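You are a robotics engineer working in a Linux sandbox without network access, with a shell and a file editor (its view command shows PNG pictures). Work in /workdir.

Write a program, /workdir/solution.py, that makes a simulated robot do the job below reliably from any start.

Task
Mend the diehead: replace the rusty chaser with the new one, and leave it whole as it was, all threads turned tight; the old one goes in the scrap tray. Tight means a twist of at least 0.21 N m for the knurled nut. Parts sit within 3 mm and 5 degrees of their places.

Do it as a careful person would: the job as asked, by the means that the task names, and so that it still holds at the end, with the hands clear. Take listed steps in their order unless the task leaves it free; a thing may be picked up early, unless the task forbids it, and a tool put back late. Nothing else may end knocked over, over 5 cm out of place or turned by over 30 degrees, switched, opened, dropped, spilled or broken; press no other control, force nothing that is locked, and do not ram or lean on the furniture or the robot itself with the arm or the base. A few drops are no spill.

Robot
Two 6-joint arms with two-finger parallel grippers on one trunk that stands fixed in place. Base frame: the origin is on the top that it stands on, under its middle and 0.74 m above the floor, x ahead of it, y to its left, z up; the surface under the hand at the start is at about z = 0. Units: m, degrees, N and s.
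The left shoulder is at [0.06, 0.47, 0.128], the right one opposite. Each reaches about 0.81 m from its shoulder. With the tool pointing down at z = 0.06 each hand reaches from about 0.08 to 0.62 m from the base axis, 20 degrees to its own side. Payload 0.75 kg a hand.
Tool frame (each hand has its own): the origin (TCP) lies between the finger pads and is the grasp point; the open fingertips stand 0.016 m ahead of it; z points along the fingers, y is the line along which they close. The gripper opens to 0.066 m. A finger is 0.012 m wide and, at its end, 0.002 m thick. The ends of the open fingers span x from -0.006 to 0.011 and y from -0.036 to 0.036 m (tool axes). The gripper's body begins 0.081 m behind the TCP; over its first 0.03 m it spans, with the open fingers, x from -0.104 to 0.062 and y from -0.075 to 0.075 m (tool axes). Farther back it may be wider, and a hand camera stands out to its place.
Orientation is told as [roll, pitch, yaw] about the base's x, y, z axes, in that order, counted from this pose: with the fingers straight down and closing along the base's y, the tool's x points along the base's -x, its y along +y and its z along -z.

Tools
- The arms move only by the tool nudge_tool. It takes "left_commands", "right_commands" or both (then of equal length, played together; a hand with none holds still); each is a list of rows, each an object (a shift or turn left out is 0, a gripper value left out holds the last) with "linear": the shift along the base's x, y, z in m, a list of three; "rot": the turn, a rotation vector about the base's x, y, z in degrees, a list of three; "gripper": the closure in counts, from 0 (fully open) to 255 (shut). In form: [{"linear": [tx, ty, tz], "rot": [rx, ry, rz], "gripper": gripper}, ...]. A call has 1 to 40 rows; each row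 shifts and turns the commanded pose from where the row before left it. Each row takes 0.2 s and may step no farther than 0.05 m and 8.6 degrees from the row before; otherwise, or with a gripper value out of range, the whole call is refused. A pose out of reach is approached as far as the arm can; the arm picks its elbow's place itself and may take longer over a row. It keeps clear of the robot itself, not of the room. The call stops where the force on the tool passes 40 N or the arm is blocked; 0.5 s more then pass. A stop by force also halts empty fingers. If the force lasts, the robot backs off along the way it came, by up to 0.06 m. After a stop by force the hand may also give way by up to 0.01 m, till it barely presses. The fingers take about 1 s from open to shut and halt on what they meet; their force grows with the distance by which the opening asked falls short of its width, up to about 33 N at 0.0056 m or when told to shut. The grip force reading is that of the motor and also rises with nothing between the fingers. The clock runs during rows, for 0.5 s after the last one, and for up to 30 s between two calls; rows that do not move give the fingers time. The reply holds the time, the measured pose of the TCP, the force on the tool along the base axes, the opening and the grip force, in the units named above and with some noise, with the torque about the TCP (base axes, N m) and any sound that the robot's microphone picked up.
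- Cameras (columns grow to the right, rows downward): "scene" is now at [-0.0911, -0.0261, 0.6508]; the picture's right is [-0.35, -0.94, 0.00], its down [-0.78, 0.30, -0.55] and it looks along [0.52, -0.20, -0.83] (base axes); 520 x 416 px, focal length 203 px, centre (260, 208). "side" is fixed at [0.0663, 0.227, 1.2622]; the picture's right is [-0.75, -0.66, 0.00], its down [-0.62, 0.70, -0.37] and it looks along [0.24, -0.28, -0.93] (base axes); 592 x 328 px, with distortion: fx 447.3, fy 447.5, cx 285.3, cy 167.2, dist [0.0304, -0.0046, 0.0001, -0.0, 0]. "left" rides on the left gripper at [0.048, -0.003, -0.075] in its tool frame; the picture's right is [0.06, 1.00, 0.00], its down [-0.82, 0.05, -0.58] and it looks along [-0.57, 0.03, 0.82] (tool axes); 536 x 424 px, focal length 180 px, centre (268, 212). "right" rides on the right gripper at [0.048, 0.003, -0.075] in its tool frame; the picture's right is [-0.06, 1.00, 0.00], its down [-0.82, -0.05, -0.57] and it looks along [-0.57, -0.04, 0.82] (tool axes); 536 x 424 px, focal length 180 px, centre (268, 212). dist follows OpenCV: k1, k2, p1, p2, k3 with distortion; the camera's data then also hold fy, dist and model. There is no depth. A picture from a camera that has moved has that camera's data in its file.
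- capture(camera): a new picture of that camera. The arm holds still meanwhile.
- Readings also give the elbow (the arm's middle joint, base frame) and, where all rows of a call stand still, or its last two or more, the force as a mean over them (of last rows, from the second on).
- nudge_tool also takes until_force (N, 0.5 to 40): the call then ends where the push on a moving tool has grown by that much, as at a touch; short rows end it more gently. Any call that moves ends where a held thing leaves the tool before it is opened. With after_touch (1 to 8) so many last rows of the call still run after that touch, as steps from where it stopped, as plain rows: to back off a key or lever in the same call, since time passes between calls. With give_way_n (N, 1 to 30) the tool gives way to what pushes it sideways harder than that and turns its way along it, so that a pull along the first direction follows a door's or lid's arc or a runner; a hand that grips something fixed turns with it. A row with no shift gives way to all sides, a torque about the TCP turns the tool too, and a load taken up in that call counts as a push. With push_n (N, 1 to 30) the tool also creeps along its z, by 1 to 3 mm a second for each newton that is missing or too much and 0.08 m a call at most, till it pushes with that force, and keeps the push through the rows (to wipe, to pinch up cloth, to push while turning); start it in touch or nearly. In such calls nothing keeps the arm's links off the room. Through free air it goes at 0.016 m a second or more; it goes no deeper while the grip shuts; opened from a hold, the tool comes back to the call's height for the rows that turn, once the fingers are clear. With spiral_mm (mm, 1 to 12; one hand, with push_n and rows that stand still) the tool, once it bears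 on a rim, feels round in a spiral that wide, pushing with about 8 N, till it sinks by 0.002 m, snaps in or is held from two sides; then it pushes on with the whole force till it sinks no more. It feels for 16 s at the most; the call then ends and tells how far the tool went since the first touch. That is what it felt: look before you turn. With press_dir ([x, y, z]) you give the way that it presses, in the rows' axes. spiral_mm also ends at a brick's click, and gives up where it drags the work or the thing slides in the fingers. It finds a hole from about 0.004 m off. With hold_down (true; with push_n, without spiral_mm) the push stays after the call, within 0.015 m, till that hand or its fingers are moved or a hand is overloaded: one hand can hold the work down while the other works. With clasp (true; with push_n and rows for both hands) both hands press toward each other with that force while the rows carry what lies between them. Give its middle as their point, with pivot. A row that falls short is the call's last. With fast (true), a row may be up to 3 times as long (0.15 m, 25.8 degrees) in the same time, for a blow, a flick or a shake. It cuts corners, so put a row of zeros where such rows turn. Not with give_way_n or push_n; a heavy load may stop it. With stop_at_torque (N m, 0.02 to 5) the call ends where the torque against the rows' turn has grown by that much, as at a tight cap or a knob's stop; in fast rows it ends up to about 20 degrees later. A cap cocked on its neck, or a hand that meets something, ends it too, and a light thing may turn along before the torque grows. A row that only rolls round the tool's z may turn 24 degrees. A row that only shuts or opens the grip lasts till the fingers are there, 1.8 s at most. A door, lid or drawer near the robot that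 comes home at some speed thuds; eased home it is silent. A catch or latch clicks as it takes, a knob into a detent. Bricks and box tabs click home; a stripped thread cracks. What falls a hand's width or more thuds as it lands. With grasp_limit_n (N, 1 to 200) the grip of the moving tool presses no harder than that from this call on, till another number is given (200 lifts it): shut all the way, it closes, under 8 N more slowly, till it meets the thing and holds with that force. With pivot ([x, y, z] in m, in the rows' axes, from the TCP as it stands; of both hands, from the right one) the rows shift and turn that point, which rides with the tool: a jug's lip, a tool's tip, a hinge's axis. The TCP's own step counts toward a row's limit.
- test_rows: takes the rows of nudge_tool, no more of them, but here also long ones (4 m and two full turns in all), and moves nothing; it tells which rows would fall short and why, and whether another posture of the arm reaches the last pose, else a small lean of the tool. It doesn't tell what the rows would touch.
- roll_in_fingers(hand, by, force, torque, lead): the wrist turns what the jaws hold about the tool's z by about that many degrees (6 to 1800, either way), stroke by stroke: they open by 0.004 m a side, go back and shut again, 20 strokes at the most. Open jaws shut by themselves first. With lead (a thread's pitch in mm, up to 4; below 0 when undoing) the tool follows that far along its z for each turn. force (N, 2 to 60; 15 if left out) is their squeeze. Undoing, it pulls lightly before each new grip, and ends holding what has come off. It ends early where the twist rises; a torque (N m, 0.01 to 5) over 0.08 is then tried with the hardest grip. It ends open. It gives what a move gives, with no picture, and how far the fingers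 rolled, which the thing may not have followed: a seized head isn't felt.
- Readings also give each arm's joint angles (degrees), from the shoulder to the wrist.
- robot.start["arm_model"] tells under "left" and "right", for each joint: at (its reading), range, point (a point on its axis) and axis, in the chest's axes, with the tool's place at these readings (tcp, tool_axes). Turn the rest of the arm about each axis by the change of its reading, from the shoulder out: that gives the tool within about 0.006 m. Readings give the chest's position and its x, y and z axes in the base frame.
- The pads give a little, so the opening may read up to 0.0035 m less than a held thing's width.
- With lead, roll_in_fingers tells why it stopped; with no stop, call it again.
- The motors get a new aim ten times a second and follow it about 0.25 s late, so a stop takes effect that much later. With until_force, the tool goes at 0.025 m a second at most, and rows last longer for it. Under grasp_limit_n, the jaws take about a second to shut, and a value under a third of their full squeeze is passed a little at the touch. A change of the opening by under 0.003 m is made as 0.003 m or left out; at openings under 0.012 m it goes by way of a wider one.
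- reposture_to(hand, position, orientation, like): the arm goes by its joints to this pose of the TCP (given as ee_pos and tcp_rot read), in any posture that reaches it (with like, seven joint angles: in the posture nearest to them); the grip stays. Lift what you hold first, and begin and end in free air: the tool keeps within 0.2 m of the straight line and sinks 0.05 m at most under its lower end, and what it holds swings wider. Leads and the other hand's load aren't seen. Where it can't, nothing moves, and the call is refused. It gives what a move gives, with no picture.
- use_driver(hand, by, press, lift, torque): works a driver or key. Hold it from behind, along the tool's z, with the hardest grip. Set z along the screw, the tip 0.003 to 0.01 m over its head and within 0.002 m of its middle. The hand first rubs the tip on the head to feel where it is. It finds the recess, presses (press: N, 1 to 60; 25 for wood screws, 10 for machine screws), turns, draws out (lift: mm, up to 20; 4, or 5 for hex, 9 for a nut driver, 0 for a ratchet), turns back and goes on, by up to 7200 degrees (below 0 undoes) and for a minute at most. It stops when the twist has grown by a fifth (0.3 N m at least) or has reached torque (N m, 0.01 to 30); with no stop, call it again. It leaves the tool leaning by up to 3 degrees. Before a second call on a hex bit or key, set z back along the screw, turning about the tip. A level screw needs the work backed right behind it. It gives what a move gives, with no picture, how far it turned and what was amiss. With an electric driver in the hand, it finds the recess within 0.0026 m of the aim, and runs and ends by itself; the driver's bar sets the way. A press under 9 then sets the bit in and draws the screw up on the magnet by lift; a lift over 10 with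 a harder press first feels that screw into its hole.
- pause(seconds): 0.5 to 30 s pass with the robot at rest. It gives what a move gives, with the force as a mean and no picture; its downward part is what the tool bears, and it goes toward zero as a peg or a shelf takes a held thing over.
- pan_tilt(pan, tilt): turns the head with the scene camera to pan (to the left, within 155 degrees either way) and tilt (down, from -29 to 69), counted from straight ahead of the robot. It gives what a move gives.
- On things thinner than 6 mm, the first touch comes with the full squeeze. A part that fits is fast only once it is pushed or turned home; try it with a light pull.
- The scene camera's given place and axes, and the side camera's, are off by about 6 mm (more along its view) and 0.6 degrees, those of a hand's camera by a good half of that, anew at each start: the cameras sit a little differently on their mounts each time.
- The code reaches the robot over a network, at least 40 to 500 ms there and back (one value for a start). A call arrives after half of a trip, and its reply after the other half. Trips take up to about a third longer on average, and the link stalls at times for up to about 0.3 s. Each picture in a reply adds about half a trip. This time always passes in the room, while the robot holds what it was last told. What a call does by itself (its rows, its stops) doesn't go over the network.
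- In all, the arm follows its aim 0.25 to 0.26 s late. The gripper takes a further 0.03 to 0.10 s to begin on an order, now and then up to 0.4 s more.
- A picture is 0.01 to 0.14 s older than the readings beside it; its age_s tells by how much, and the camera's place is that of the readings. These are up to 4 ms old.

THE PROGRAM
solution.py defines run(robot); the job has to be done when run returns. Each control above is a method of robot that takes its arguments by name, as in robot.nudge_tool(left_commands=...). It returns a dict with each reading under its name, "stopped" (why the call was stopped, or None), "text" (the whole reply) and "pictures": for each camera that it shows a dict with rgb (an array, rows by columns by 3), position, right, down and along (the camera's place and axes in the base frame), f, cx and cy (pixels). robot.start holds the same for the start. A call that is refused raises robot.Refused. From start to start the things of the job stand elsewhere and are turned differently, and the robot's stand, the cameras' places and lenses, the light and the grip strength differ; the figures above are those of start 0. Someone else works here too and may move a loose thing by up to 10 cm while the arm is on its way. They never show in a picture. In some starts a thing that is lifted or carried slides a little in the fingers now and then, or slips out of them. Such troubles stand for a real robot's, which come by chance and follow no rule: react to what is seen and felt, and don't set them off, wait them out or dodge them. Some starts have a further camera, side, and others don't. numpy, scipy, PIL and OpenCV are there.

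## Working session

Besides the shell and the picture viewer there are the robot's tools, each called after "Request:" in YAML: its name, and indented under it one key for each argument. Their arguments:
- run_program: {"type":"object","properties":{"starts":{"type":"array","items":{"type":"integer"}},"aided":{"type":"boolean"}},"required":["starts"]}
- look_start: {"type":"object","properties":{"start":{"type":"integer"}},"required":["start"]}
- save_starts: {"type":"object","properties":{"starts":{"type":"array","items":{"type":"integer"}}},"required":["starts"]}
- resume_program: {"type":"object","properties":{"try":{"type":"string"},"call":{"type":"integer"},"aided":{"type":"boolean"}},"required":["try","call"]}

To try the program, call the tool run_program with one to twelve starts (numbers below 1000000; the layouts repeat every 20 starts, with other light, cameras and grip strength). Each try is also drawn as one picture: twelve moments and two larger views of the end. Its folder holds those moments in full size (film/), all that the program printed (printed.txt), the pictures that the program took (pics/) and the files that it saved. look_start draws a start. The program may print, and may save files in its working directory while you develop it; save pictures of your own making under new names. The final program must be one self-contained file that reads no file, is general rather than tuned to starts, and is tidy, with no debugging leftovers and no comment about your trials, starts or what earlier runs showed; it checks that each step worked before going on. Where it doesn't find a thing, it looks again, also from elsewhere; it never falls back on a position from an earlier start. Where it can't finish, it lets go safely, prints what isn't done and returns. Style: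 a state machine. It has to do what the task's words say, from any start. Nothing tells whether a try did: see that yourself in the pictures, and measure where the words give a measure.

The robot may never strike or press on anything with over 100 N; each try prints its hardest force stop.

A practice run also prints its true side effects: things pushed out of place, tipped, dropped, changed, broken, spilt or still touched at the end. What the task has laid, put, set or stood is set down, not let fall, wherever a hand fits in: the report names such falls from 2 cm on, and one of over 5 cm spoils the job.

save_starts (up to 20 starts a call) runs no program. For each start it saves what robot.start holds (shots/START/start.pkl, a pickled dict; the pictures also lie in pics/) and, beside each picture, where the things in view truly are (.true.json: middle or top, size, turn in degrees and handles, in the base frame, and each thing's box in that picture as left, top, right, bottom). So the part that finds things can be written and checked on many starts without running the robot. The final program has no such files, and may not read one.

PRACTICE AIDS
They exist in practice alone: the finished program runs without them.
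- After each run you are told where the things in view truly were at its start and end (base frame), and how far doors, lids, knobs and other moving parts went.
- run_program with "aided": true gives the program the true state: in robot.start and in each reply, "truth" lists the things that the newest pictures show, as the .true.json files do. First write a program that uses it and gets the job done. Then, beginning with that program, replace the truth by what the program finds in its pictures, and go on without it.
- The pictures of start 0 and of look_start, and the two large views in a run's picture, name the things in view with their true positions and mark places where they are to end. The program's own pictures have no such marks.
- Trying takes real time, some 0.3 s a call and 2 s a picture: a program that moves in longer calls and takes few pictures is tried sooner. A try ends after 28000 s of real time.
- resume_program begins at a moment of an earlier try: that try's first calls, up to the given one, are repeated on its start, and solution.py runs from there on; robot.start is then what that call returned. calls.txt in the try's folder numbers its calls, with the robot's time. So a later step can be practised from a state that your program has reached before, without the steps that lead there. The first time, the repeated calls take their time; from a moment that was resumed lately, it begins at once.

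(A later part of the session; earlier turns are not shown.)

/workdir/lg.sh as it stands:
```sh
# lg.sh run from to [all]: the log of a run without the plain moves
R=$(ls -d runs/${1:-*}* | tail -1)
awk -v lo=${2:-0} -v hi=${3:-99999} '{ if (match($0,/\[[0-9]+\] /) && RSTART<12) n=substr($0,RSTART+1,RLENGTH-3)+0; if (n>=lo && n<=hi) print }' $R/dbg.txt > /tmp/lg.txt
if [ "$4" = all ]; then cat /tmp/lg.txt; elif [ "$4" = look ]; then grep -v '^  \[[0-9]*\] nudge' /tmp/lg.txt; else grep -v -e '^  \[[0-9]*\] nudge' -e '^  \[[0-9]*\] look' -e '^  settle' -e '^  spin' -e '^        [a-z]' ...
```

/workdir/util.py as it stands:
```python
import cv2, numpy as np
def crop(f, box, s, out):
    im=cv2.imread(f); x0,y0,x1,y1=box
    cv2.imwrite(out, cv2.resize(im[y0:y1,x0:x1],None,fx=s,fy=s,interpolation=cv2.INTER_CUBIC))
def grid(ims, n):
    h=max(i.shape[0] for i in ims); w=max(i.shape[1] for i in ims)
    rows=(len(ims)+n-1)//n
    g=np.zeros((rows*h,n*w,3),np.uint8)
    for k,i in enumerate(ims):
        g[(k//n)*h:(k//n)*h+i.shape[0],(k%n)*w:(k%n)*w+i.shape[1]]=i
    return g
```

```bash
cd /workdir && cat src/d_bench.py
```

```text
# ---------------------------------------------------------------- looks and moves on the bench

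class Bench:
    """What is known of the parts, and the looks and moves that the job is made of."""

    def __init__(self, robot):
        self.link = Link(robot)
        self.hands = [Hand(self.link, side) for side in ("left", "right")]
        self.body = Part("die head", BODY, seat=np.eye(4), seated=True)
        self.cover = Part("cover", COVER, COVER_GRIP, upright(0, 0, 0.06), True, 0.014)
        self.guide = Part("pipe guide", GUIDE, GUIDE_GRIP, upright(0, 0, 0.063), True, 0.018)
        self.nuts = [Part(f"{side} nut", NUT, NUT_GRIP, upright(0, y, 0.066), True, 0.008)
                     for side, y in (("left", 0.045), ("right", -0.045))]
        self.rusty = Part("rusty chaser", RUSTY_CHASER, CHASER_GRIP, entry=0.016)
        self.new = Part("new chaser", NEW_CHASER, CHASER_GRIP, entry=0.016)
        self.tray = Part("scrap tray", TRAY)
        self.landmarks = [self.body, self.cover, self.guide, *self.nuts]
        self.movable = [self.cover, self.guide, *self.nuts, self.rusty, self.new]

    def load(self, hand):
        return next((part for part in self.movable if part.hand is hand), None)

    # ---- looking

    def look(self, hand, spreads=(), picture=None, reach=8):
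        """Calibrate on the seated parts and measure those with a spread, also one that slid in the fingers."""
        picture, held = picture or hand.capture(), self.load(hand)
        spreads = {**{part: FIXED for part in self.landmarks if part.seated}, **dict(spreads)}
        if held:
            if not hand.grips(held.grip.width):
                raise Trouble(f"the {held.name} has left the fingers")
            spreads[held], before = IN_HAND, held.pose
        hand.study(picture, spreads, reach)
        if held:
            slide = gap(held.pose, before)
            if not held.recognised or (norm(slide[:3]) < 0.0015 and norm(slide[3:]) < 0.03):
                held.pose = before
        return picture

    def sight(self, hand, part, radius=0.0):
        """Whether the hand's camera finds a part where it is thought to be, or within radius of there."""
        picture, kept = hand.capture(), (hand.state, hand.cov, part.pose)
        spread = ON_BENCH if not part.seated else ON_STUD if part.shape is NUT else FIXED
        found = picture.search(part.shape, part.pose[:2, 3], radius, part.pose[2, 3]) if radius and not part.seated else []
        for pose in [part.turned_like(pose) for pose in found] + [part.pose]:
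            part.pose = pose
            self.look(hand, {part: spread}, picture)
            if part.recognised:
                return True
            hand.state, hand.cov, part.pose = kept
        return False

    def expect(self, hand, part, radius=0.0):
        if not self.sight(hand, part, radius):
            part.lost = not part.seated
            raise Trouble(f"the {part.name} isn't where it was")

    def overlook(self, hand, point, height, swing=0.0):
        """Bring the hand's camera to a view of a point, turned by swing from the arm's own heading."""
        facing = upright(point[0], point[1], 0, heading(point[:2] - hand.shoulder[:2]) + swing)
        self.travel(hand, hand.within_reach(facing @ pointing_down(-0.03, 0, height)), WIDE_OPEN)

    def nearest_hands(self, point):
        return sorted(self.hands, key=lambda hand: norm(point[:2] - hand.shoulder[:2]))

    def confirm(self, part):
        """Whether close views from two sides show a loose part in the same place."""
        hand, places = self.nearest_hands(part.pose[:3, 3])[0], []
        for swing in (1.2, -1.2, 0.0):
            self.overlook(hand, part.pose[:3, 3], 0.15, swing)
            if self.sight(hand, part, 0.03):
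                if any(norm(part.pose[:2, 3] - place) < 0.003 for place in places):
                    return True
                places.append(part.pose[:2, 3])
        return False

    def locate(self, part):
        """Find a lost part: back in its seat if it fell there, else on the mat, looking from more and more places."""
        last = np.eye(4) if part.pose is None else part.pose
        if part.seat is not None and part.pose is not None and norm(last[:2, 3] - part.seat[:2, 3]) < 0.015:
            hand = self.nearest_hands(last[:3, 3])[0]
            self.overlook(hand, last[:3, 3], 0.14)
            self.sits(hand, part)
            if part.recognised:
                part.seated, part.lost = True, False
                return
        ruled_out = [other.pose[:2, 3] for other in self.movable
                     if other is not part and other.pose is not None and not other.lost and not other.seated]
        for hand, swing in product(self.nearest_hands(last[:3, 3]), (0.0, 2.1, -2.1)):
            self.overlook(hand, last[:3, 3], 0.19, swing)
            picture = self.look(hand)
            for pose in picture.search(part.shape, last[:2, 3], 0.28):
                if picture.sets_off(part.shape, pose) and all(norm(pose[:2, 3] - place) > 0.015 for place in ruled_out):
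                    part.pose = last
                    part.pose = part.turned_like(pose)
                    if self.confirm(part):
                        part.lost = part.oriented = False
                        return
                    ruled_out.append(pose[:2, 3])
        part.pose = last
        raise Trouble(f"the {part.name} can't be found")

    def sits(self, hand, part):
        """Whether a look shows a part in its seat; if it is near that, its pose is the one seen."""
        part.pose = part.seat
        self.look(hand, {part: ON_STUD if part.shape is NUT else IN_SEAT})
        error = gap(part.pose, part.seat)
        return part.recognised and norm(error[:3]) < 0.002 and norm(error[3:]) < 0.05

    # ---- planning

    def easiest(self, part, places, leans=(0.0,)):
        """The strain, hand and tool pose (in the part's frame) that hold it most easily at all these places."""
        best = (np.inf, None, None)
        for hand, yaw, lean in product(self.hands, part.grip.yaws, leans):
            tool = part.grip.tool(yaw, lean)
            strain = 3 * abs(lean)
            for place, lift in product(places, (0.04, 0.0)):
                strain += hand.strain(raised(place, lift) @ tool) if strain < best[0] else 0
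            if strain < best[0]:
                best = (strain, hand, tool)
        return best

    def spot(self, part, hands):
        """A free place on the mat where the held part can be set down, and that these hands reach."""
        cell = 0.004
        x, y = np.meshgrid(np.arange(-0.06, 0.5, cell), np.arange(-0.42, 0.42, cell))
        grid = np.dstack([x, y, 0 * x])
        picture = self.link.capture("scene")
        free = cv2.blur(np.minimum(picture.material("mat", grid), picture.material("mat", grid + 0.02 * UP)), (3, 3))
        room = cell * cv2.distanceTransform(np.uint8(free > 0.5), cv2.DIST_L2, 5)
        points = apply(inverse(self.link.origin), grid)[..., :2]

        def distance(point):
            return np.linalg.norm(points - point[:2], axis=2)

        for other in self.movable:
            if other.pose is not None and not other.hand:
                room = np.minimum(room, distance(other.pose[:3, 3]) - other.shape.radius)
        needed = max(part.shape.radius + 0.012, part.grip.opening / 2 + 0.018)
        cost = distance(np.zeros(2)) + 0.15 * ramp(-room, -needed - 0.025, -needed) + 0.3 * ramp(-abs(y), -0.16, -0.06)
        cost[(room < needed) | (np.hypot(x, y) < 0.16)] = np.inf
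        for hand in hands:
            span = distance(hand.shoulder)
            cost += np.where((span > 0.2) & (span < 0.56), 0.6 * ramp(span, 0.42, 0.56), np.inf)
        for _ in range(20):
            at = np.unravel_index(cost.argmin(), cost.shape)
            if cost[at] == np.inf:
                break
            places = [upright(*points[at], 0, yaw_of(part.place) + yaw) for yaw in np.radians([0, 45, -45, 90, -90, 135, -135, 180])]
            strains = [part.hand.strain(place @ inverse(part.pose)) + 0.01 * k for k, place in enumerate(places)]
            if min(strains) < np.inf:
                return places[np.argmin(strains)]
            cost[distance(points[at]) < 0.02] = np.inf
        raise Trouble(f"there is no free place for the {part.name}")

    # ---- moving

    def cross(self, hand, goal, opening=None):
        """Go to a tool pose over the top of what stands on the bench."""
        held, way = self.load(hand), gap(goal, hand.pose)
        top = max(part.pose[2, 3] + part.shape.height for part in self.landmarks if part.seated)
        level = top + 0.012 + held.pose[2, 3] if held else 0.14
        if norm(way[:2]) > 0.015 or norm(way[3:]) > 0.3:
            if hand.pose[2, 3] < level - 0.005:
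                hand.move(hand.within_reach(raised(hand.pose, level - hand.pose[2, 3])))
            if goal[2, 3] < level - 0.005:
                hand.move(hand.within_reach(raised(goal, level - goal[2, 3])), opening=opening)
        hand.move(goal, step=0.02, opening=opening)

    def retire(self, hand):
        rest = inverse(self.link.origin) @ pointing_down(0.24, 0.36 * hand.sign, 0.24)
        if norm(hand.pose[:3, 3] - rest[:3, 3]) > 0.05:
            self.cross(hand, hand.rolled(rest, 0.0))

    def travel(self, hand, goal, opening=None):
        """Cross to a tool pose, with the other arm out of the way."""
        self.retire(next(other for other in self.hands if other is not hand))
        self.cross(hand, goal, opening)

    def reach_for(self, part, hand, tool):
        """Bring the open fingers round a part."""
        self.travel(hand, raised(part.pose @ tool, 0.035), part.grip.opening)
        self.expect(hand, part, 0.025)
        hand.settle(raised(part.pose @ tool, 0.025), tolerance=0.002, height=0.004, lean=0.03)
        hand.move(part.pose @ tool, step=0.006)

    def shut_on(self, part, hand, tool):
        """Close the fingers on a part, and once more if the arm strays meanwhile."""
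        for last in (False, False, True):
            self.expect(hand, part)
            hand.settle(part.pose @ tool, tolerance=0.001)
            hand.jaws(0.0)
            if not hand.grips(part.grip.width):
                raise Trouble(f"the fingers didn't close on the {part.name}")
            if last or norm(gap(hand.pose, part.pose @ tool)[:3]) < 0.003:
                return
            hand.jaws(part.grip.opening)

    def hold(self, part, hand, tool):
        """Note that the hand has the part; the pads have centred it between them."""
        error = gap(inverse(hand.pose) @ part.pose, inverse(tool))
        part.pose, part.hand, part.seated = nudged(inverse(tool), error * (1, 0, 1, 0, 1, 0)), hand, False

    def lift(self, part, height):
        """Raise the held part straight up by that much, though the arm sags under it."""
        hand, goal = part.hand, raised(part.hand.pose, height)
        for _ in range(3):
            if hand.pose[2, 3] < goal[2, 3] - 0.005:
                hand.move(goal, step=0.004)
        self.look(hand)

    def take(self, part, hand, tool):
        self.reach_for(part, hand, tool)
        self.shut_on(part, hand, tool)
        self.hold(part, hand, tool)
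        self.lift(part, part.entry + 0.012)

    def let_go(self, part, pose):
        """Open the fingers on a part that now rests at pose, and rise clear of it."""
        hand = part.hand
        hand.jaws(part.grip.opening)
        part.pose, part.hand = pose, None
        hand.move(raised(hand.pose, 0.03), step=0.006)

    def set_down(self, part, place):
        hand = part.hand
        self.travel(hand, raised(place, 0.04) @ inverse(part.pose))
        self.look(hand)
        hand.move(raised(place, 0.008) @ inverse(part.pose), step=0.008)
        hand.settle(raised(place, 0.008) @ inverse(part.pose), tolerance=0.004, height=0.003, lean=0.03)
        hand.move(raised(place, -0.006) @ inverse(part.pose), step=0.003, rest=2, touching=True)
        self.let_go(part, upright(*part.place[:2, 3], place[2, 3], yaw_of(part.place)))
        self.expect(hand, part, 0.025)

    def park(self, part):
        self.set_down(part, self.spot(part, [part.hand]))

    def relay(self, part, onward):
        """Move a part to a free place from which the hand onward can take it."""
        _, hand, tool = self.easiest(part, [part.pose], LEANS)
        if hand is None:
            raise Trouble(f"the {part.name} is out of reach")
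        self.take(part, hand, tool)
        self.set_down(part, self.spot(part, {hand, onward}))

    def fetch(self, part, goals):
        """Take a part so that it can be brought to one of the goals, by way of the mat if need be; tell which."""
        for _ in range(3):
            ways = [self.easiest(part, [part.pose, goal]) for goal in goals]
            best = int(np.argmin([way[0] + 0.1 * k for k, way in enumerate(ways)]))
            if ways[best][1]:
                self.take(part, *ways[best][1:])
                return goals[best]
            onward = min((self.easiest(part, [goal]) for goal in goals), key=lambda way: way[0])[1]
            if onward is None:
                break
            self.relay(part, onward)
        raise Trouble(f"the {part.name} can't be brought to its place")

    # ---- fitting parts

    def present(self, part, entry, press):
        """Line the held part's foot up with the pose entry and press it down there."""
        hand = part.hand
        self.travel(hand, raised(entry, 0.014) @ inverse(part.pose))
        for _ in range(2):
            self.look(hand)
            q = hand.reachable(entry @ inverse(part.pose))
            above = hand.tool_at(q + hand.downward(q, part.pose[:3, 3], -0.004))
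            hand.move(above, step=0.004)
        hand.settle(above, part.pose[:3, 3], lean=0.012)
        hand.dip(part.pose[:3, 3], part.place[2, 3] - entry[2, 3] + press)

    def insert(self, part, lead=0.0):
        """Put the held part into its seat, entering lead short of it along its x, and let it go."""
        hand, entry = part.hand, raised(part.seat @ upright(-lead, 0), part.entry)

        def entered():
            return part.place[2, 3] < entry[2, 3] - 0.0025

        for _ in range(3):
            self.present(part, entry, 0.008)
            for radius in (0.0015, 0.003):
                if not entered():
                    hand.wiggle(part.pose[:3, 3], radius)
            if entered():
                break
        else:
            raise Trouble(f"the {part.name} doesn't go into its seat")
        for push in (2 * lead, 3 * lead, 4 * lead):
            against = part.seat @ upright(push, 0) @ inverse(part.pose)
            hand.move(raised(against, part.entry - 0.007), raised(against, -0.005), step=0.002, rest=2, touching=True)
            if part.place[2, 3] < part.seat[2, 3] + 0.002:
                break
        self.let_go(part, part.seat)
        part.seated = True
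        if not self.sits(hand, part):
            raise Trouble(f"the {part.name} doesn't sit right")

    def nut_tool(self, nut, hand, roll):
        """The tool's pose in a seated nut's frame at which the wrist stands at roll."""
        return inverse(nut.pose) @ hand.rolled(nut.pose @ nut.grip.tool(0.0), roll)

    def comes_off(self, nut):
        """Pull lightly at the held nut; tell whether it rises off its stud, else press it back."""
        hand, foot = nut.hand, nut.pose[:3, 3]
        for pull in (0.007, 0.009, 0.011):
            hand.dip(foot, -pull)
            if nut.place[2, 3] > STUD_TOP + 0.002:
                return True
            if hand.read("contact_force")[2] < -12:
                break
        hand.dip(foot, 0.002)
        return False

    def leave_on_stud(self, nut):
        height = min(nut.place[2, 3], STUD_TOP)
        nut.hand.jaws(nut.grip.opening)
        nut.pose, nut.hand, nut.seated = upright(*nut.seat[:2, 3], height), None, True

    def unscrew(self, nut):
        """Turn a nut off its stud, stroke by stroke, and lift it."""
        hand = self.easiest(nut, [nut.pose])[1]
        if hand is None:
            raise Trouble(f"the {nut.name} is out of reach")
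        tool = self.nut_tool(nut, hand, STROKE / 2)
        self.reach_for(nut, hand, tool)
        for _ in range(14):
            self.shut_on(nut, hand, tool)
            nearly_off = nut.pose[2, 3] > STUD_TOP - 0.002
            self.hold(nut, hand, tool)
            hand.spin(-STROKE)
            if (nearly_off or nut.place[2, 3] > STUD_TOP) and self.comes_off(nut):
                self.lift(nut, 0.012)
                return
            self.leave_on_stud(nut)
            hand.spin(STROKE / 2 - hand.roll)
        raise Trouble(f"the {nut.name} doesn't come off")

    def start_thread(self, nut):
        """Set the held nut on its stud and turn it till a light pull doesn't lift it."""
        hand = nut.hand
        for _ in range(3):
            tool = hand.rolled(raised(nut.seat, nut.entry) @ inverse(nut.pose), -STROKE / 2)
            self.present(nut, upright(*nut.seat[:2, 3], STUD_TOP, yaw_of(tool @ nut.pose)), 0.004)
            hand.spin(STROKE, stop_at_torque=0.15)
            if not self.comes_off(nut):
                self.leave_on_stud(nut)
                return hand
        raise Trouble(f"the {nut.name} doesn't catch its thread")

    def screw_down(self, nut, hand):
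        """Turn a started nut down, stroke by stroke, and tighten it."""
        for _ in range(14):
            hand.spin(-STROKE / 2 - hand.roll)
            self.shut_on(nut, hand, self.nut_tool(nut, hand, -STROKE / 2))
            snug = hand.spin(STROKE, rest=3, stop_at_torque=0.15)
            while snug and hand.twist < TIGHT and hand.roll < STROKE / 2:
                hand.spin(0.06, rest=3)
            tight = snug and hand.twist >= TIGHT
            hand.jaws(nut.grip.opening)
            if tight:
                hand.move(raised(hand.pose, 0.03), step=0.006)
                return
        raise Trouble(f"the {nut.name} doesn't get tight")
```

```bash
cd /workdir && cat src/e_job.py src/dbg.py
```

```text
# ---------------------------------------------------------------- the job

class Job(Bench):
    """The state machine. Each state does one step, unless that is done already, and names the next."""

    def __init__(self, robot):
        super().__init__(robot)
        self.done = set()

    def find_die_head(self):
        for hand in self.hands:
            self.retire(hand)
        for pan in (0, 20, -20):
            self.link.call("pan_tilt", pan=pan, tilt=60)
            picture = self.link.capture("scene")
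            for cover in picture.search(COVER, (0.3, 0.0), 0.3, self.cover.seat[2, 3], 0.003):
                origins = [upright(*cover[:2, 3], 0, yaw) for yaw in np.radians(np.arange(-90, 90))]
                scores = [picture.fitness(BODY, origin, 0.005)
                          + sum(picture.fitness(NUT, origin @ nut.seat, 0.005) for nut in self.nuts) / 4
                          for origin in origins]
                if max(scores) > 0.5:
                    self.link.origin = origins[np.argmax(scores)]
                    return "calibrate"
        raise Trouble("the die head can't be seen")

    def calibrate(self):
        for hand in self.hands:
            hand.forget()
            self.overlook(hand, np.zeros(3), 0.2)
            picture = hand.capture()
            for cover in picture.search(COVER, (0, 0), 0.07, self.cover.seat[2, 3])[:1]:
                hand.align(picture, self.cover.seat[:3, 3], cover[:3, 3])
            self.look(hand, picture=picture, reach=16)
            for height, swing in ((0.17, 1.6), (0.15, -1.6), (0.17, 0.0)):
                self.overlook(hand, np.zeros(3), height, swing)
                self.look(hand, reach=12)
            if not (self.cover.recognised and self.body.recognised):
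                raise Trouble(f"the {hand.side} camera doesn't recognise the die head")
        self.new.lost = self.tray.lost = True
        return "remove_guide"

    def remove_guide(self):
        if self.guide.seated:
            self.fetch(self.guide, [self.guide.pose])
            self.park(self.guide)
        return "remove_nuts"

    def remove_nuts(self):
        for nut in self.nuts:
            if nut.seated:
                self.unscrew(nut)
                self.park(nut)
        return "remove_cover"

    def remove_cover(self):
        if self.cover.seated:
            self.fetch(self.cover, [self.cover.pose])
            self.park(self.cover)
        return "find_rusty_chaser"

    def find_rusty_chaser(self):
        for hand, swing in product(self.nearest_hands(np.zeros(3)), (0.0, 2.1, -2.1)):
            self.overlook(hand, np.zeros(3), 0.14, swing)
            picture = self.look(hand)
            rust = [picture.material("rust", apply(slot, RUSTY_CHASER.borders(0.003)[:1])).mean() for slot in SLOTS]
            if max(rust) > sorted(rust)[-2] + 0.3:
                self.rusty.pose = self.rusty.seat = self.new.seat = SLOTS[np.argmax(rust)]
                self.rusty.seated = True
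                return "scrap_rusty_chaser"
        raise Trouble("no chaser looks rusty")

    def in_tray(self):
        place = (inverse(self.tray.pose) @ self.rusty.pose)[:3, 3]
        return not self.rusty.seated and abs(place[0]) < 0.055 and abs(place[1]) < 0.04

    def scrap_rusty_chaser(self):
        if not self.in_tray():
            tray = self.tray.pose
            goal = self.fetch(self.rusty, [tray @ upright(x, y, TRAY_FLOOR, yaw) for x, y in TRAY_PLACES
                                           for yaw in (0, np.pi / 2)])
            hand = self.rusty.hand
            self.travel(hand, hand.within_reach(raised(goal, 0.08) @ inverse(self.rusty.pose)))
            self.expect(hand, self.tray, 0.03)
            self.set_down(self.rusty, self.tray.pose @ inverse(tray) @ goal)
        return "find_teeth"

    def end_shine(self, end):
        """How bright the new chaser's -x end looks if it stands at the pose end; None if it can't be seen."""
        view = end @ pointing_down(-0.04, 0, 0.11)
        hand = min(self.hands, key=lambda hand: hand.strain(view))
        if hand.strain(view) == np.inf:
            return None
        self.travel(hand, view, WIDE_OPEN)
        before = self.new.pose
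        self.expect(hand, self.new, 0.02)
        y, z = np.meshgrid(np.linspace(-0.004, 0.004, 9), np.linspace(0.008, 0.025, 12))
        face = apply(self.new.pose @ inverse(before) @ end, np.dstack([np.full_like(y, -0.018), y, z]))
        picture = hand.capture()
        return float(picture.sample(picture.project(face))[..., [0, 2]].mean())

    def find_teeth(self):
        for _ in range(3):
            if self.new.oriented or self.new.seated:
                return "fit_new_chaser"
            shine = [self.end_shine(self.new.pose @ upright(0, 0, 0, yaw)) for yaw in (0, np.pi)]
            if None in shine or max(shine) < 1.15 * min(shine):
                self.relay(self.new, self.nearest_hands(self.new.seat[:3, 3])[0])
            else:
                self.new.pose = self.new.pose @ upright(0, 0, 0, np.pi * np.argmax(shine))
                self.new.oriented = True
        raise Trouble("the new chaser's teeth can't be made out")

    def refit(self, part, lead=0.0):
        """Put a part into its seat, unless a look shows it there."""
        if part.seated:
            hand = self.nearest_hands(part.seat[:3, 3])[0]
            self.overlook(hand, part.seat[:3, 3], 0.14)
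            if self.sits(hand, part):
                return
            self.fetch(part, [part.pose])
            self.park(part)
        self.fetch(part, [part.seat])
        self.insert(part, lead)

    def fit_new_chaser(self):
        if not self.new.oriented:
            return "find_teeth"
        self.refit(self.new, lead=0.0015)
        return "fit_cover"

    def fit_cover(self):
        self.refit(self.cover)
        return "fit_nuts"

    def fit_nuts(self):
        for nut in self.nuts:
            if nut.name in self.done:
                continue
            if nut.seated:
                hand = self.easiest(nut, [nut.pose])[1]
                self.reach_for(nut, hand, self.nut_tool(nut, hand, -STROKE / 2))
            else:
                self.fetch(nut, [nut.seat @ upright(0, 0, 0, yaw) for yaw in (0, np.pi)])
                hand = self.start_thread(nut)
            self.screw_down(nut, hand)
            if not self.sits(hand, nut):
                raise Trouble(f"the {nut.name} is tight before it is down")
            self.done.add(nut.name)
        return "fit_guide"

    def fit_guide(self):
        self.refit(self.guide)
        return "withdraw"

    def withdraw(self):
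        for hand in self.hands:
            self.retire(hand)
        return "finished"

    def recover(self):
        """After a trouble: set down what a hand still holds, open the fingers and rise."""
        for hand in self.hands:
            held = self.load(hand)
            if held and hand.grips(held.grip.width):
                hand.move(raised(hand.pose, 0.025), step=0.005)
                self.park(held)
            elif held:
                held.pose, held.hand, held.lost = upright(*held.place[:2, 3], 0, yaw_of(held.place)), None, True
            elif hand.read("gripper_force") > 5:
                hand.jaws(hand.read("width") + 0.014)

    def work(self, state="find_die_head"):
        troubles = Counter()
        while state != "finished":
            try:
                self.recover()
                for part in [*self.movable, self.tray]:
                    if part.lost:
                        self.locate(part)
                state = getattr(self, state)()
            except Trouble as trouble:
                print(f"{state}: {trouble}")
                troubles[state] += 1
                if troubles[state] > 5:
                    break
        return state


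def run(robot):
    Job(robot).work()

# ---- development only
import pickle, os, sys, time, traceback, builtins
np.set_printoptions(precision=4, suppress=True, linewidth=200)
LOG = open('dbg.txt', 'w')
NCALL = [0]
TRUTH = [None]
def say(*a):
    builtins.print(*a, file=LOG, flush=True)
def print(*a):
    say(f'!! [{NCALL[0]}]', *a); builtins.print(f'[{NCALL[0]}]', *a)
def mm(v): return (np.asarray(v) * 1000).round(1)
def brief(r, h):
    return f"t={r['t']} {h[0]} {r[h+'_ee_pos']} {r[h+'_tcp_rot']} F{r[h+'_contact_force']} M{r[h+'_moment']} w={r[h+'_width']} g={r[h+'_gripper_force']}"
class Spy:
    def __init__(s, robot):
        s.r = robot; s.start = robot.start; s.Refused = robot.Refused
    def __getattr__(s, name):
        def f(**kw):
            NCALL[0] += 1
            r = getattr(s.r, name)(**kw)
            if name == 'capture':
                TRUTH[0] = r.get('truth', None)
                return r
            h = kw.get('hand') or ('left' if 'left_commands' in kw else 'right')
            o = {k: v for k, v in kw.items() if not k.endswith('commands') and k != 'hand'}
            say(f'  [{NCALL[0]}]', name[:5], len(kw.get(h + '_commands', [])), o or '', brief(r, h))
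            if r['stopped']: say(f'  STOP [{NCALL[0]}]', r['stopped'], r[h+'_contact_force'], r[h+'_moment'])
            for l in r['text'].split('\n'):
                if l and not l.startswith(('t:', 'left_', 'right_', 'chest', 'head pan', 'stops so far', 'left joints allow', 'right joints allow', 'Stopped', 'stopped')): say('     >>', l[:200])
            return r
        return f
def draw(picture, parts, spreads, scale=2):
    im = cv2.resize(np.clip(picture.rgb[:, :, ::-1], 0, 255).astype(np.uint8), None, fx=scale, fy=scale, interpolation=cv2.INTER_CUBIC)
    for p in parts:
        pl = p.place
        pts = apply(pl, p.shape.edges(apply(inverse(pl), picture.pose[:3, 3]))[0])
        for u in picture.project(pts):
            if abs(u).max() < 2000: cv2.circle(im, tuple(np.round((u + .5) * scale - .5).astype(int)), 1, (255, 255, 0) if p not in spreads else (255, 0, 255), -1)
    return im
TRUE_NAME = {'cover': 'die head cover', 'left nut': 'knurled nut', 'right nut': 'knurled nut'}
def true_of(link, p):
    c = [(apply(inverse(link.origin), t['centre']), t) for t in TRUTH[0] or [] if 'centre' in t and t['name'] == TRUE_NAME.get(p.name, p.name)]
    if not c or not hasattr(link, 'true_origin'): return ''
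    c = [(np.array(t['centre']) - link.true_origin, t) for _, t in c]
    mid = apply(p.place, (0, 0, p.shape.height / 2))
    v, t = min(c, key=lambda c: norm(c[0] - mid))
    return f"| err {mm(mid - v).round(0)} Tyaw {t.get('yaw')} Ttilt {t.get('tilt')}"
_study = Hand.study
def study(self, picture, spreads, reach):
    parts = list(spreads)
    before = self.pose; pre = dict(state=self.state.copy(), cov=self.cov.copy(), parts=[(p.name, p.pose.copy(), spreads.get(p), bool(p.hand)) for p in parts])
    old = {p: p.pose for p in parts}
    _study(self, picture, spreads, reach); spreads = [p for p in spreads if spreads[p].any()]
    d = gap(self.pose, before)
    say(f'  [{NCALL[0]}] look {self.side[0]}', mm(self.pose[:3, 3]).round(0), 'd', mm(d[:3]), np.degrees(d[3:]).round(1), ' '.join(f'{p.name.replace(" ", "")[:5]}:{p.matched}/{p.shown}' for p in parts))
    for p in spreads:
        w = p.place; e = gap(p.pose, old[p])
        if p.hand: say('       held', p.name, 'slide', mm(e[:3]), np.degrees(e[3:]).round(1), true_of(self.link, p))
        else: say('       ', p.name, mm(w[:3, 3]), np.degrees(w[:2, 2]).round(1) if tilt_of(w) > 1e-3 else '', 'yaw %.1f' % np.degrees(yaw_of(w)), true_of(self.link, p))
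    os.makedirs('dbg', exist_ok=True)
    cv2.imwrite(f'dbg/{NCALL[0]:04d}.jpg', draw(picture, parts, spreads), [cv2.IMWRITE_JPEG_QUALITY, 70])
    pickle.dump(dict(pre, side=self.side, origin=self.link.origin, png=cv2.imencode('.jpg', np.clip(picture.rgb, 0, 255).astype(np.uint8), [cv2.IMWRITE_JPEG_QUALITY, 97, cv2.IMWRITE_JPEG_SAMPLING_FACTOR, cv2.IMWRITE_JPEG_SAMPLING_FACTOR_444])[1], f=picture.f, centre=picture.centre, pose=picture.pose, read_pose=picture.read_pose, q=picture.q, mount=picture.mount, tool=self.pose, width=self.read('width'), truth=TRUTH[0], post=self.state, postparts=[p.pose for p in parts]), open(f'dbg/{NCALL[0]:04d}.pkl', 'wb'))
Hand.study = study
_settle = Hand.settle
def settle(self, goal, *a, **k):
    n = NCALL[0]; _settle(self, goal, *a, **k); e = gap(self.pose, goal)
    say('  settle', NCALL[0] - n, mm(e[:3]), np.degrees(e[3:]).round(1))
Hand.settle = settle
DRIVES = []
_drive = Hand.drive
def drive(self, joints, **k):
    q0, a0 = self.q, self.aim.copy()
    try: return _drive(self, joints, **k)
    finally: DRIVES.append(dict(n=NCALL[0], side=self.side, q0=q0, a0=a0, joints=np.array(joints), q1=self.q, a1=self.aim.copy(), k=k, w=self.read('width'), g=self.read('gripper_force'), F=self.read('contact_force'), stopped=self.link.reading['stopped']))
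Hand.drive = drive
_spin = Hand.spin
def spin(self, angle, **k):
    a, r = self.pose, self.roll; out = _spin(self, angle, **k)
    say('  spin %.0f/%.0f' % (np.degrees(self.roll - r), np.degrees(angle)), 'drift', mm(self.pose[:3, 3] - a[:3, 3]), 'lean', np.degrees(self.pose[:2, 2]).round(1), 'twist %.2f' % self.twist)
    return out
Hand.spin = spin
def traced(cls, name, show):
    inner = getattr(cls, name)
    def f(self, *a, **k):
        out = inner(self, *a, **k)
        say(f'  * [{NCALL[0]}] {name}', show(self, out, *a, **k))
        return out
    setattr(cls, name, f)
def tip_at(self, out, tip, *a, **k): return str(mm(apply(self.pose, tip))) + str(np.degrees(self.pose[:2, 2]).round(1)) + str(self.read('contact_force'))
traced(Hand, 'dip', tip_at); traced(Hand, 'wiggle', tip_at)
traced(Bench, 'spot', lambda s, o, part, hands: f'{part.name} base {mm((s.link.origin @ o)[:2, 3])} yaw {np.degrees(yaw_of(o)):.0f}')
traced(Bench, 'hold', lambda s, o, part, hand, tool: f'{part.name} {hand.side} {mm(part.pose[:3, 3])} {np.degrees(part.pose[:2, 2]).round(1)} w={hand.read("width")} g={hand.read("gripper_force")} q={np.degrees(hand.q).round(0)}')
traced(Bench, 'sits', lambda s, o, hand, part: f'{part.name} {o}')
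traced(Bench, 'confirm', lambda s, o, part: f'{part.name} {o} {mm(part.pose[:2, 3])}')
traced(Bench, 'locate', lambda s, o, part: f'{part.name}')
traced(Job, 'end_shine', lambda s, o, end: o)
_let_go = Bench.let_go
def let_go(self, part, pose):
    e = gap(part.place, pose); say('  * let_go', part.name, mm(e[:3]), np.degrees(e[3:]).round(1), part.hand.read('contact_force')); _let_go(self, part, pose)
Bench.let_go = let_go

class Keep(pickle.Pickler):
    def persistent_id(s, o):
        if isinstance(o, Spy): return 'robot'
        if isinstance(o, (type, Shape, Grip)):
            for k, v in globals().items():
                if v is o and getattr(o, '__module__', None) == __name__: return k
class Load(pickle.Unpickler):
    def persistent_load(s, k): return s.robot if k == 'robot' else globals()[k]
def checkpoint(obj, label=''):
    os.makedirs('ck', exist_ok=True)
    with open(f'ck/{NCALL[0]:04d}.pkl', 'wb') as f: Keep(f).dump((NCALL[0], obj))
    say(f'CK {NCALL[0]} {label}')
def restore(robot):
    if robot.start['t'] == 0: return None
    with open(open('/workdir/resume.txt').read().strip(), 'rb') as f:
        u = Load(f); u.robot = robot; NCALL[0], obj = u.load()
    return obj
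def stated(name):
    inner = getattr(Job, name)
    def f(self):
        checkpoint((self, name), f'{name} t={self.link.reading["t"]} cpu={time.process_time():.0f}')
        return inner(self)
    setattr(Job, name, f)
for _n in list(vars(Job)):
    if _n.startswith(('find_', 'calib', 'remove_', 'scrap_', 'fit_', 'withdraw', 'inspect')): stated(_n)
def run(robot):
    spy = Spy(robot)
    job, state = restore(spy) or (Job(spy), 'find_die_head')
    if robot.start['t'] == 0:
        for t in robot.start.get('truth') or []:
            if t['name'] == 'die head cover': job.link.true_origin = np.array([*t['centre'][:2], 0])
    try:
        out = job.work(state)
    except Exception:
        out = 'CRASH ' + traceback.format_exc()[-900:]
    pickle.dump(DRIVES, open('drives.pkl', 'wb'))
    print('END', out, 't=%.0f' % job.link.reading['t'], 'cpu=%.0f' % time.process_time())
```

```bash
cd /workdir && ls runs | tail -8; W=150 sh lg.sh 023_start7 0 140 | head -80
```

```text
021_start5
022_start0
022_start5
022_start7
023_start0
023_start17
023_start7
023_start8
CK 0 find_die_head t=0.0 cpu=0
  [3] pan_t 0 {'pan': 0, 'tilt': 60} t=8.3 r [0.2397, -0.3583, 0.2403] [0.3, -0.4, 31.4] F[1.8, 2.0, 2.1] M[0.05, -0.08, -0.02] w=0.0659 g=0.0
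CK 4 calibrate t=8.3 cpu=1
  * [32] confirm new chaser False [-53.   56.5]
  * [47] confirm new chaser False [ -11.9 -282.2]
  * [53] confirm new chaser False [-62. -62.]
!! [53] remove_guide: the new chaser can't be found
  * [64] confirm new chaser False [-53.   56.5]
  * [79] confirm new chaser False [  -8.8 -302. ]
  * [85] confirm new chaser False [-56.  -45.5]
!! [85] remove_guide: the new chaser can't be found
  * [97] confirm new chaser False [ 188.2 -142.2]
  * [104] confirm new chaser False [-51.5  58. ]
  * [119] confirm new chaser False [  -8.2 -291.8]
  * [125] confirm new chaser False [-56.  -45.5]
!! [125] remove_guide: the new chaser can't be found
  * [134] confirm new chaser False [ 66.5 189.2]
```

```bash
cd /workdir && cat off.py show.py; W=170 sh lg.sh 023_start17 120 160 all | head -90
```

```text
import pickle,glob,sys
from util import grid
exec(''.join(open(f'/workdir/src/{n}.py').read() for n in('a_geom','b_vision','b2_shapes','c_hand','d_bench','e_job')))
np.set_printoptions(precision=2,suppress=True,linewidth=200)
SH={'die head':BODY,'cover':COVER,'pipe guide':GUIDE,'left nut':NUT,'right nut':NUT,'rusty chaser':RUSTY_CHASER,'new chaser':NEW_CHASER,'scrap tray':TRAY}
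def load(run,n):
    f=n if isinstance(n,str) else glob.glob(f'/workdir/runs/{run}*/dbg/{n:04d}.pkl')[0]
    d=pickle.load(open(f,'rb'))
    p=Picture.__new__(Picture); p.rgb=cv2.imdecode(d['png'],1).astype(np.float32); p.f=d['f']; p.centre=d['centre']; p.pose=d['pose']; p.read_pose=d['read_pose']
    p.covered=np.zeros(p.rgb.shape[:2],bool); p.covered=Fingers(d['width']).shadow(p,d['tool'])
    d['places']={a[0]:(d['tool']@b if a[3] else b) for a,b in zip(d['parts'],d['postparts'])}
    return p,d
def save(ims,cols): cv2.imwrite('/workdir/v/a.png',grid([np.clip(i[:,:,::-1],0,255).astype(np.uint8) for i in ims],cols))
import sys,glob
from util import *
# show.py run n1,n2.. [cols] [x0,y0,x1,y1] [scale]
run=glob.glob(f'runs/{sys.argv[1]}')[0]
fs=sorted(glob.glob(run+'/dbg/*.jpg'))
a=sys.argv[2]
if '-' in a:
    lo,hi=map(int,a.split('-')); fs=[f for f in fs if lo<=int(f[-8:-4])<=hi]
else: fs=[f'{run}/dbg/{int(k):04d}.jpg' for k in a.split(',')]
cols=int(sys.argv[3]) if len(sys.argv)>3 else 3
box=[2*int(v) for v in sys.argv[4].split(',')] if len(sys.argv)>4 else [268,0,804,560]
sc=float(sys.argv[5]) if len(sys.argv)>5 else 1
ims=[]
for f in fs:
    im=cv2.imread(f)[box[1]:box[3],box[0]:box[2]].copy()
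    if sc!=1: im=cv2.resize(im,None,fx=sc,fy=sc,interpolation=cv2.INTER_AREA if sc<1 else cv2.INTER_CUBIC)
    cv2.putText(im,f[-8:-4],(4,16),0,0.6,(0,255,255),2); ims.append(im)
cv2.imwrite('v/a.png',grid(ims,cols))
  [120] nudge 2  t=300.6 l [0.3557, 0.0278, 0.1098] [0.2, 0.2, 160.6] F[-3.6, 5.4, -2.0] M[-0.02, -0.11, 0.04] w=0.0476 g=0.2
  settle 3 [-0.8  0.1  1.8] [-0.2 -0.  -0. ]
  [121] nudge 1  t=301.7 l [0.3557, 0.0277, 0.1101] [0.2, 0.2, 160.6] F[1.5, -1.2, 0.3] M[0.07, 0.09, -0.01] w=0.0476 g=0.1
  [122] nudge 1  t=303.1 l [0.3563, 0.0276, 0.1101] [0.2, 0.3, 160.7] F[1.1, -2.1, 1.1] M[0.06, 0.04, -0.06] w=0.0286 g=33.4
  * [122] hold left nut left [ 0.   0.  38.1] [0.2 0. ] w=0.0286 g=33.4 q=[  56.   38.   55.   -0.   86. -143.]
  [123] nudge 37  t=311.4 l [0.3567, 0.0278, 0.1112] [0.4, -0.3, 87.0] F[-1.9, 3.5, 4.2] M[0.13, 0.11, -0.06] w=0.0286 g=33.1
  spin -286/-286 drift [0.4 0.2 1.1] lean [-0.4  0.4] twist -0.06
  [124] nudge 1  t=312.5 l [0.3567, 0.0278, 0.1112] [0.6, -0.6, 87.1] F[-4.7, 7.3, -7.6] M[-0.15, -0.52, 0.07] w=0.0286 g=33.0
  [125] nudge 1  t=314.2 l [0.3563, 0.0284, 0.1118] [0.7, -0.9, 87.1] F[-2.9, 4.8, -2.3] M[-0.07, -0.05, -0.02] w=0.0476 g=0.1
  [126] nudge 37  t=322.5 l [0.3557, 0.0278, 0.1063] [-0.4, -0.9, 161.0] F[2.3, -3.4, -0.7] M[0.04, 0.05, -0.02] w=0.0476 g=0.0
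  spin 286/286 drift [-0.6 -0.6 -5.5] lean [-0.8  0.7] twist -0.02
  [127] look l [ -1.  45. 105.] d [-0.2  0.   0.1] [-0.  0. -0.] diehe:43/54 cover:58/62 leftn:40/40 right:32/32
        left nut [ 0.  45.  71.8]  yaw -0.0 | err [ 0.  0. -0.] Tyaw 179.0 Ttilt 0
  [128] nudge 2  t=324.4 l [0.3567, 0.0274, 0.1084] [0.0, -0.1, 160.7] F[4.0, -6.3, 0.7] M[0.04, 0.1, -0.01] w=0.0476 g=0.2
  settle 1 [ 0.  -0.3 -0.6] [0.1 0.2 0.1]
  [129] nudge 1  t=325.5 l [0.3567, 0.0275, 0.1084] [0.0, -0.1, 160.7] F[-1.0, 1.3, -1.8] M[-0.07, -0.03, 0.01] w=0.0476 g=0.1
  [130] nudge 1  t=327.1 l [0.3568, 0.0276, 0.1084] [-0.1, -0.1, 160.7] F[-0.2, -0.6, -0.6] M[-0.1, -0.02, -0.01] w=0.0286 g=32.9
  * [130] hold left nut left [-0.   0.  35.4] [-0.2  0. ] w=0.0286 g=32.9 q=[  56.   39.   55.   -0.   87. -143.]
  [131] nudge 37  t=335.4 l [0.3569, 0.0272, 0.1094] [0.9, -0.4, 87.0] F[-1.1, 2.0, 5.5] M[0.11, 0.33, -0.06] w=0.0286 g=33.4
  spin -286/-286 drift [ 0.1 -0.4  1. ] lean [-0.9  0.5] twist -0.06
  [132] nudge 1  t=336.6 l [0.3569, 0.0272, 0.1094] [1.2, -0.8, 86.9] F[-4.8, 8.3, -1.0] M[-0.06, -0.53, -0.01] w=0.0286 g=33.5
  [133] nudge 1  t=338.8 l [0.3574, 0.0275, 0.1094] [1.1, -1.0, 86.9] F[-0.4, 0.0, 0.4] M[-0.02, 0.03, -0.02] w=0.0476 g=0.1
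  [134] nudge 37  t=347.1 l [0.3557, 0.0274, 0.1052] [-0.6, -1.3, 160.9] F[-1.6, 0.7, -1.7] M[-0.03, -0.09, -0.02] w=0.0476 g=0.0
  spin 286/286 drift [-1.7 -0.1 -4.2] lean [-1.1  1. ] twist -0.02
  [135] look l [ -1.  45. 104.] d [ 0.1  0.  -0. ] [0. 0. 0.] diehe:41/54 cover:58/61 leftn:40/40 right:31/31
        left nut [ 0.  45.  72.8]  yaw -0.0 | err [ 0.  0. -0.] Tyaw 106.0 Ttilt 0
  [136] nudge 2  t=349.0 l [0.3578, 0.0281, 0.1097] [0.0, 0.3, 160.7] F[4.1, -7.1, 1.2] M[0.0, 0.07, 0.02] w=0.0476 g=0.0
  [137] nudge 2  t=350.4 l [0.3565, 0.0274, 0.1093] [0.0, 0.4, 160.6] F[1.2, -2.6, 0.0] M[0.0, 0.0, 0.01] w=0.0476 g=0.0
  settle 2 [-0.  -0.3 -0.7] [-0.  -0.3 -0. ]
  [138] nudge 1  t=351.5 l [0.3565, 0.0274, 0.1093] [0.0, 0.4, 160.6] F[1.1, -0.6, 0.2] M[-0.02, 0.02, 0.0] w=0.0476 g=0.1
  [139] nudge 1  t=352.9 l [0.3568, 0.0276, 0.1093] [-0.1, 0.4, 160.6] F[1.2, -1.0, -0.2] M[-0.04, 0.05, -0.05] w=0.0286 g=33.0
  * [139] hold left nut left [-0.4  0.  35.3] [0.3 0. ] w=0.0286 g=33.0 q=[  56.   38.   55.   -0.   86. -143.]
  [140] nudge 37  t=361.2 l [0.3557, 0.0256, 0.1138] [-0.1, 0.1, 86.8] F[-2.2, 3.9, -1.1] M[-0.08, -0.04, 0.02] w=0.0286 g=33.2
  spin -286/-286 drift [-1.1 -2.   4.5] lean [-0.  -0.1] twist 0.02
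  [141] nudge 6  t=363.3 l [0.3565, 0.024, 0.1223] [-0.3, 0.6, 86.9] F[3.3, -5.2, -0.7] M[0.08, 0.04, 0.03] w=0.0286 g=33.8
  * [141] dip [ 0.1 41.4 85.8][ 0.2 -0.5][3.3, -5.2, -0.7]
  [142] nudge 5  t=365.4 l [0.3569, 0.0232, 0.1411] [-0.5, 0.9, 86.9] F[0.3, -1.2, -2.2] M[-0.03, -0.11, 0.02] w=0.0 g=18.7
  STOP [142] stopped in row 5 (left hand): the held thing left the tool; the commanded pose is now the measured one [0.3, -1.2, -2.2] [-0.03, -0.11, 0.02]
!! [142] remove_nuts: the left hand was stopped: stopped in row 5 (left hand): the held thing left the tool; the commanded pose is now the measured one
  [143] nudge 20  t=370.4 l [0.3386, 0.0479, 0.1379] [0.5, 0.0, -56.4] F[3.6, -4.8, 1.0] M[0.1, 0.01, 0.02] w=0.066 g=0.1
  [144] look l [-18.  66. 137.] d [-0.1  0.3  0.1] [ 0.1 -0.  -0. ] diehe:56/63 cover:73/73 right:40/40 leftn:5/40
        left nut [ 0.  45.  67.4]  yaw -0.0 | err [ 2. 41. 17.] Tyaw -27.0 Ttilt 145
  * [144] sits left nut False
  [145] nudge 4  t=372.7 l [0.3399, 0.0471, 0.1926] [0.0, -0.4, -56.4] F[-4.3, 4.9, -2.4] M[-0.08, -0.06, 0.03] w=0.066 g=0.0
  [146] look l [-17.  64. 192.] d [-0.1  0.1  0.1] [ 0. -0. -0.] diehe:65/81 cover:88/96 right:40/40
  [147] nudge 18  t=377.9 l [0.2417, 0.3561, 0.2426] [-0.2, -0.3, -32.2] F[1.1, -0.2, 0.8] M[-0.06, -0.12, 0.03] w=0.066 g=0.0
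  [148] nudge 19  t=382.6 r [0.393, -0.057, 0.1455] [0.1, 6.1, 121.6] F[-3.7, -6.7, -1.8] M[0.09, -0.04, 0.04] w=0.066 g=0.1
  [149] look r [ 30. -38. 148.] d [ 0.3 -0.3 -0.2] [ 0. -0.  0.] diehe:51/67 cover:92/104 right:33/33 leftn:0/0
        left nut [ 10.1 -14.7   0. ]  yaw -73.7 | err [ 12. -19. -50.] Tyaw -27.0 Ttilt 145
  [150] nudge 20  t=388.2 r [0.3448, -0.0295, 0.145] [-4.2, -4.0, -15.2] F[4.3, 6.7, 0.9] M[-0.03, 0.05, 0.04] w=0.066 g=0.0
  [151] look r [-19. -10. 148.] d [0.5 0.3 0.4] [ 0.1 -0.   0.1] diehe:51/79 cover:87/96 right:35/35 leftn:0/0
        left nut [14.6 -1.2  0. ]  yaw -73.7 | err [ 17.  -5. -50.] Tyaw -27.0 Ttilt 145
  [151] look r [-19. -10. 148.] d [0.5 0.3 0.4] [ 0.1 -0.   0.1] diehe:51/79 cover:87/96 right:35/35 leftn:0/0
        left nut [ 10.1 -14.7   0. ]  yaw -73.7 | err [ 12. -19. -50.] Tyaw -27.0 Ttilt 145
  [152] nudge 11  t=392.1 r [0.361, -0.0592, 0.1476] [-5.2, 1.7, 53.2] F[3.7, 5.8, 1.8] M[-0.1, 0.02, -0.01] w=0.066 g=0.0
  [153] look r [ -3. -39. 151.] d [0.5 0.2 0.4] [0.  0.  0.1] diehe:66/82 cover:98/105 right:40/40 leftn:0/0
        left nut [ 10.1 -14.7   0. ]  yaw -73.7 | err [ 12. -19. -50.] Tyaw -27.0 Ttilt 145
  * [153] confirm left nut False [ 10.1 -14.7]
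  [154] nudge 18  t=397.5 r [0.25, -0.3743, 0.2427] [-5.4, 1.8, 31.6] F[2.8, 1.2, 1.6] M[-0.01, -0.06, 0.0] w=0.066 g=0.1
  [155] nudge 20  t=402.5 l [0.3475, 0.0074, 0.1896] [-0.4, 0.2, 64.1] F[-3.6, 5.5, -2.0] M[-0.08, -0.02, 0.02] w=0.066 g=0.0
  [156] look l [ -9.  24. 189.] d [0.1 0.  0.1] [-0.1  0.   0.1] diehe:68/104 cover:94/106 right:40/40
  [157] nudge 20  t=408.1 l [0.2404, 0.355, 0.2414] [0.6, -0.4, -31.7] F[1.7, -1.5, 1.4] M[-0.04, -0.05, 0.02] w=0.066 g=0.1
  [158] nudge 20  t=413.1 r [0.3908, -0.0302, 0.1504] [-0.5, 5.6, 122.7] F[-0.2, -1.3, 0.8] M[0.03, -0.03, 0.03] w=0.066 g=0.0
  [159] look r [ 28. -12. 153.] d [-0.1 -0.6 -0.2] [-0.1  0.1  0.1] diehe:64/87 cover:87/96 right:36/38 leftn:0/0
        left nut [7.1 7.8 0. ]  yaw -73.7 | err [  9.   4. -50.] Tyaw -27.0 Ttilt 145
  [160] nudge 20  t=418.7 r [0.3392, -0.0093, 0.1391] [-2.9, -3.7, -14.2] F[3.4, 6.9, 1.9] M[-0.09, 0.02, -0.01] w=0.066 g=0.0
```

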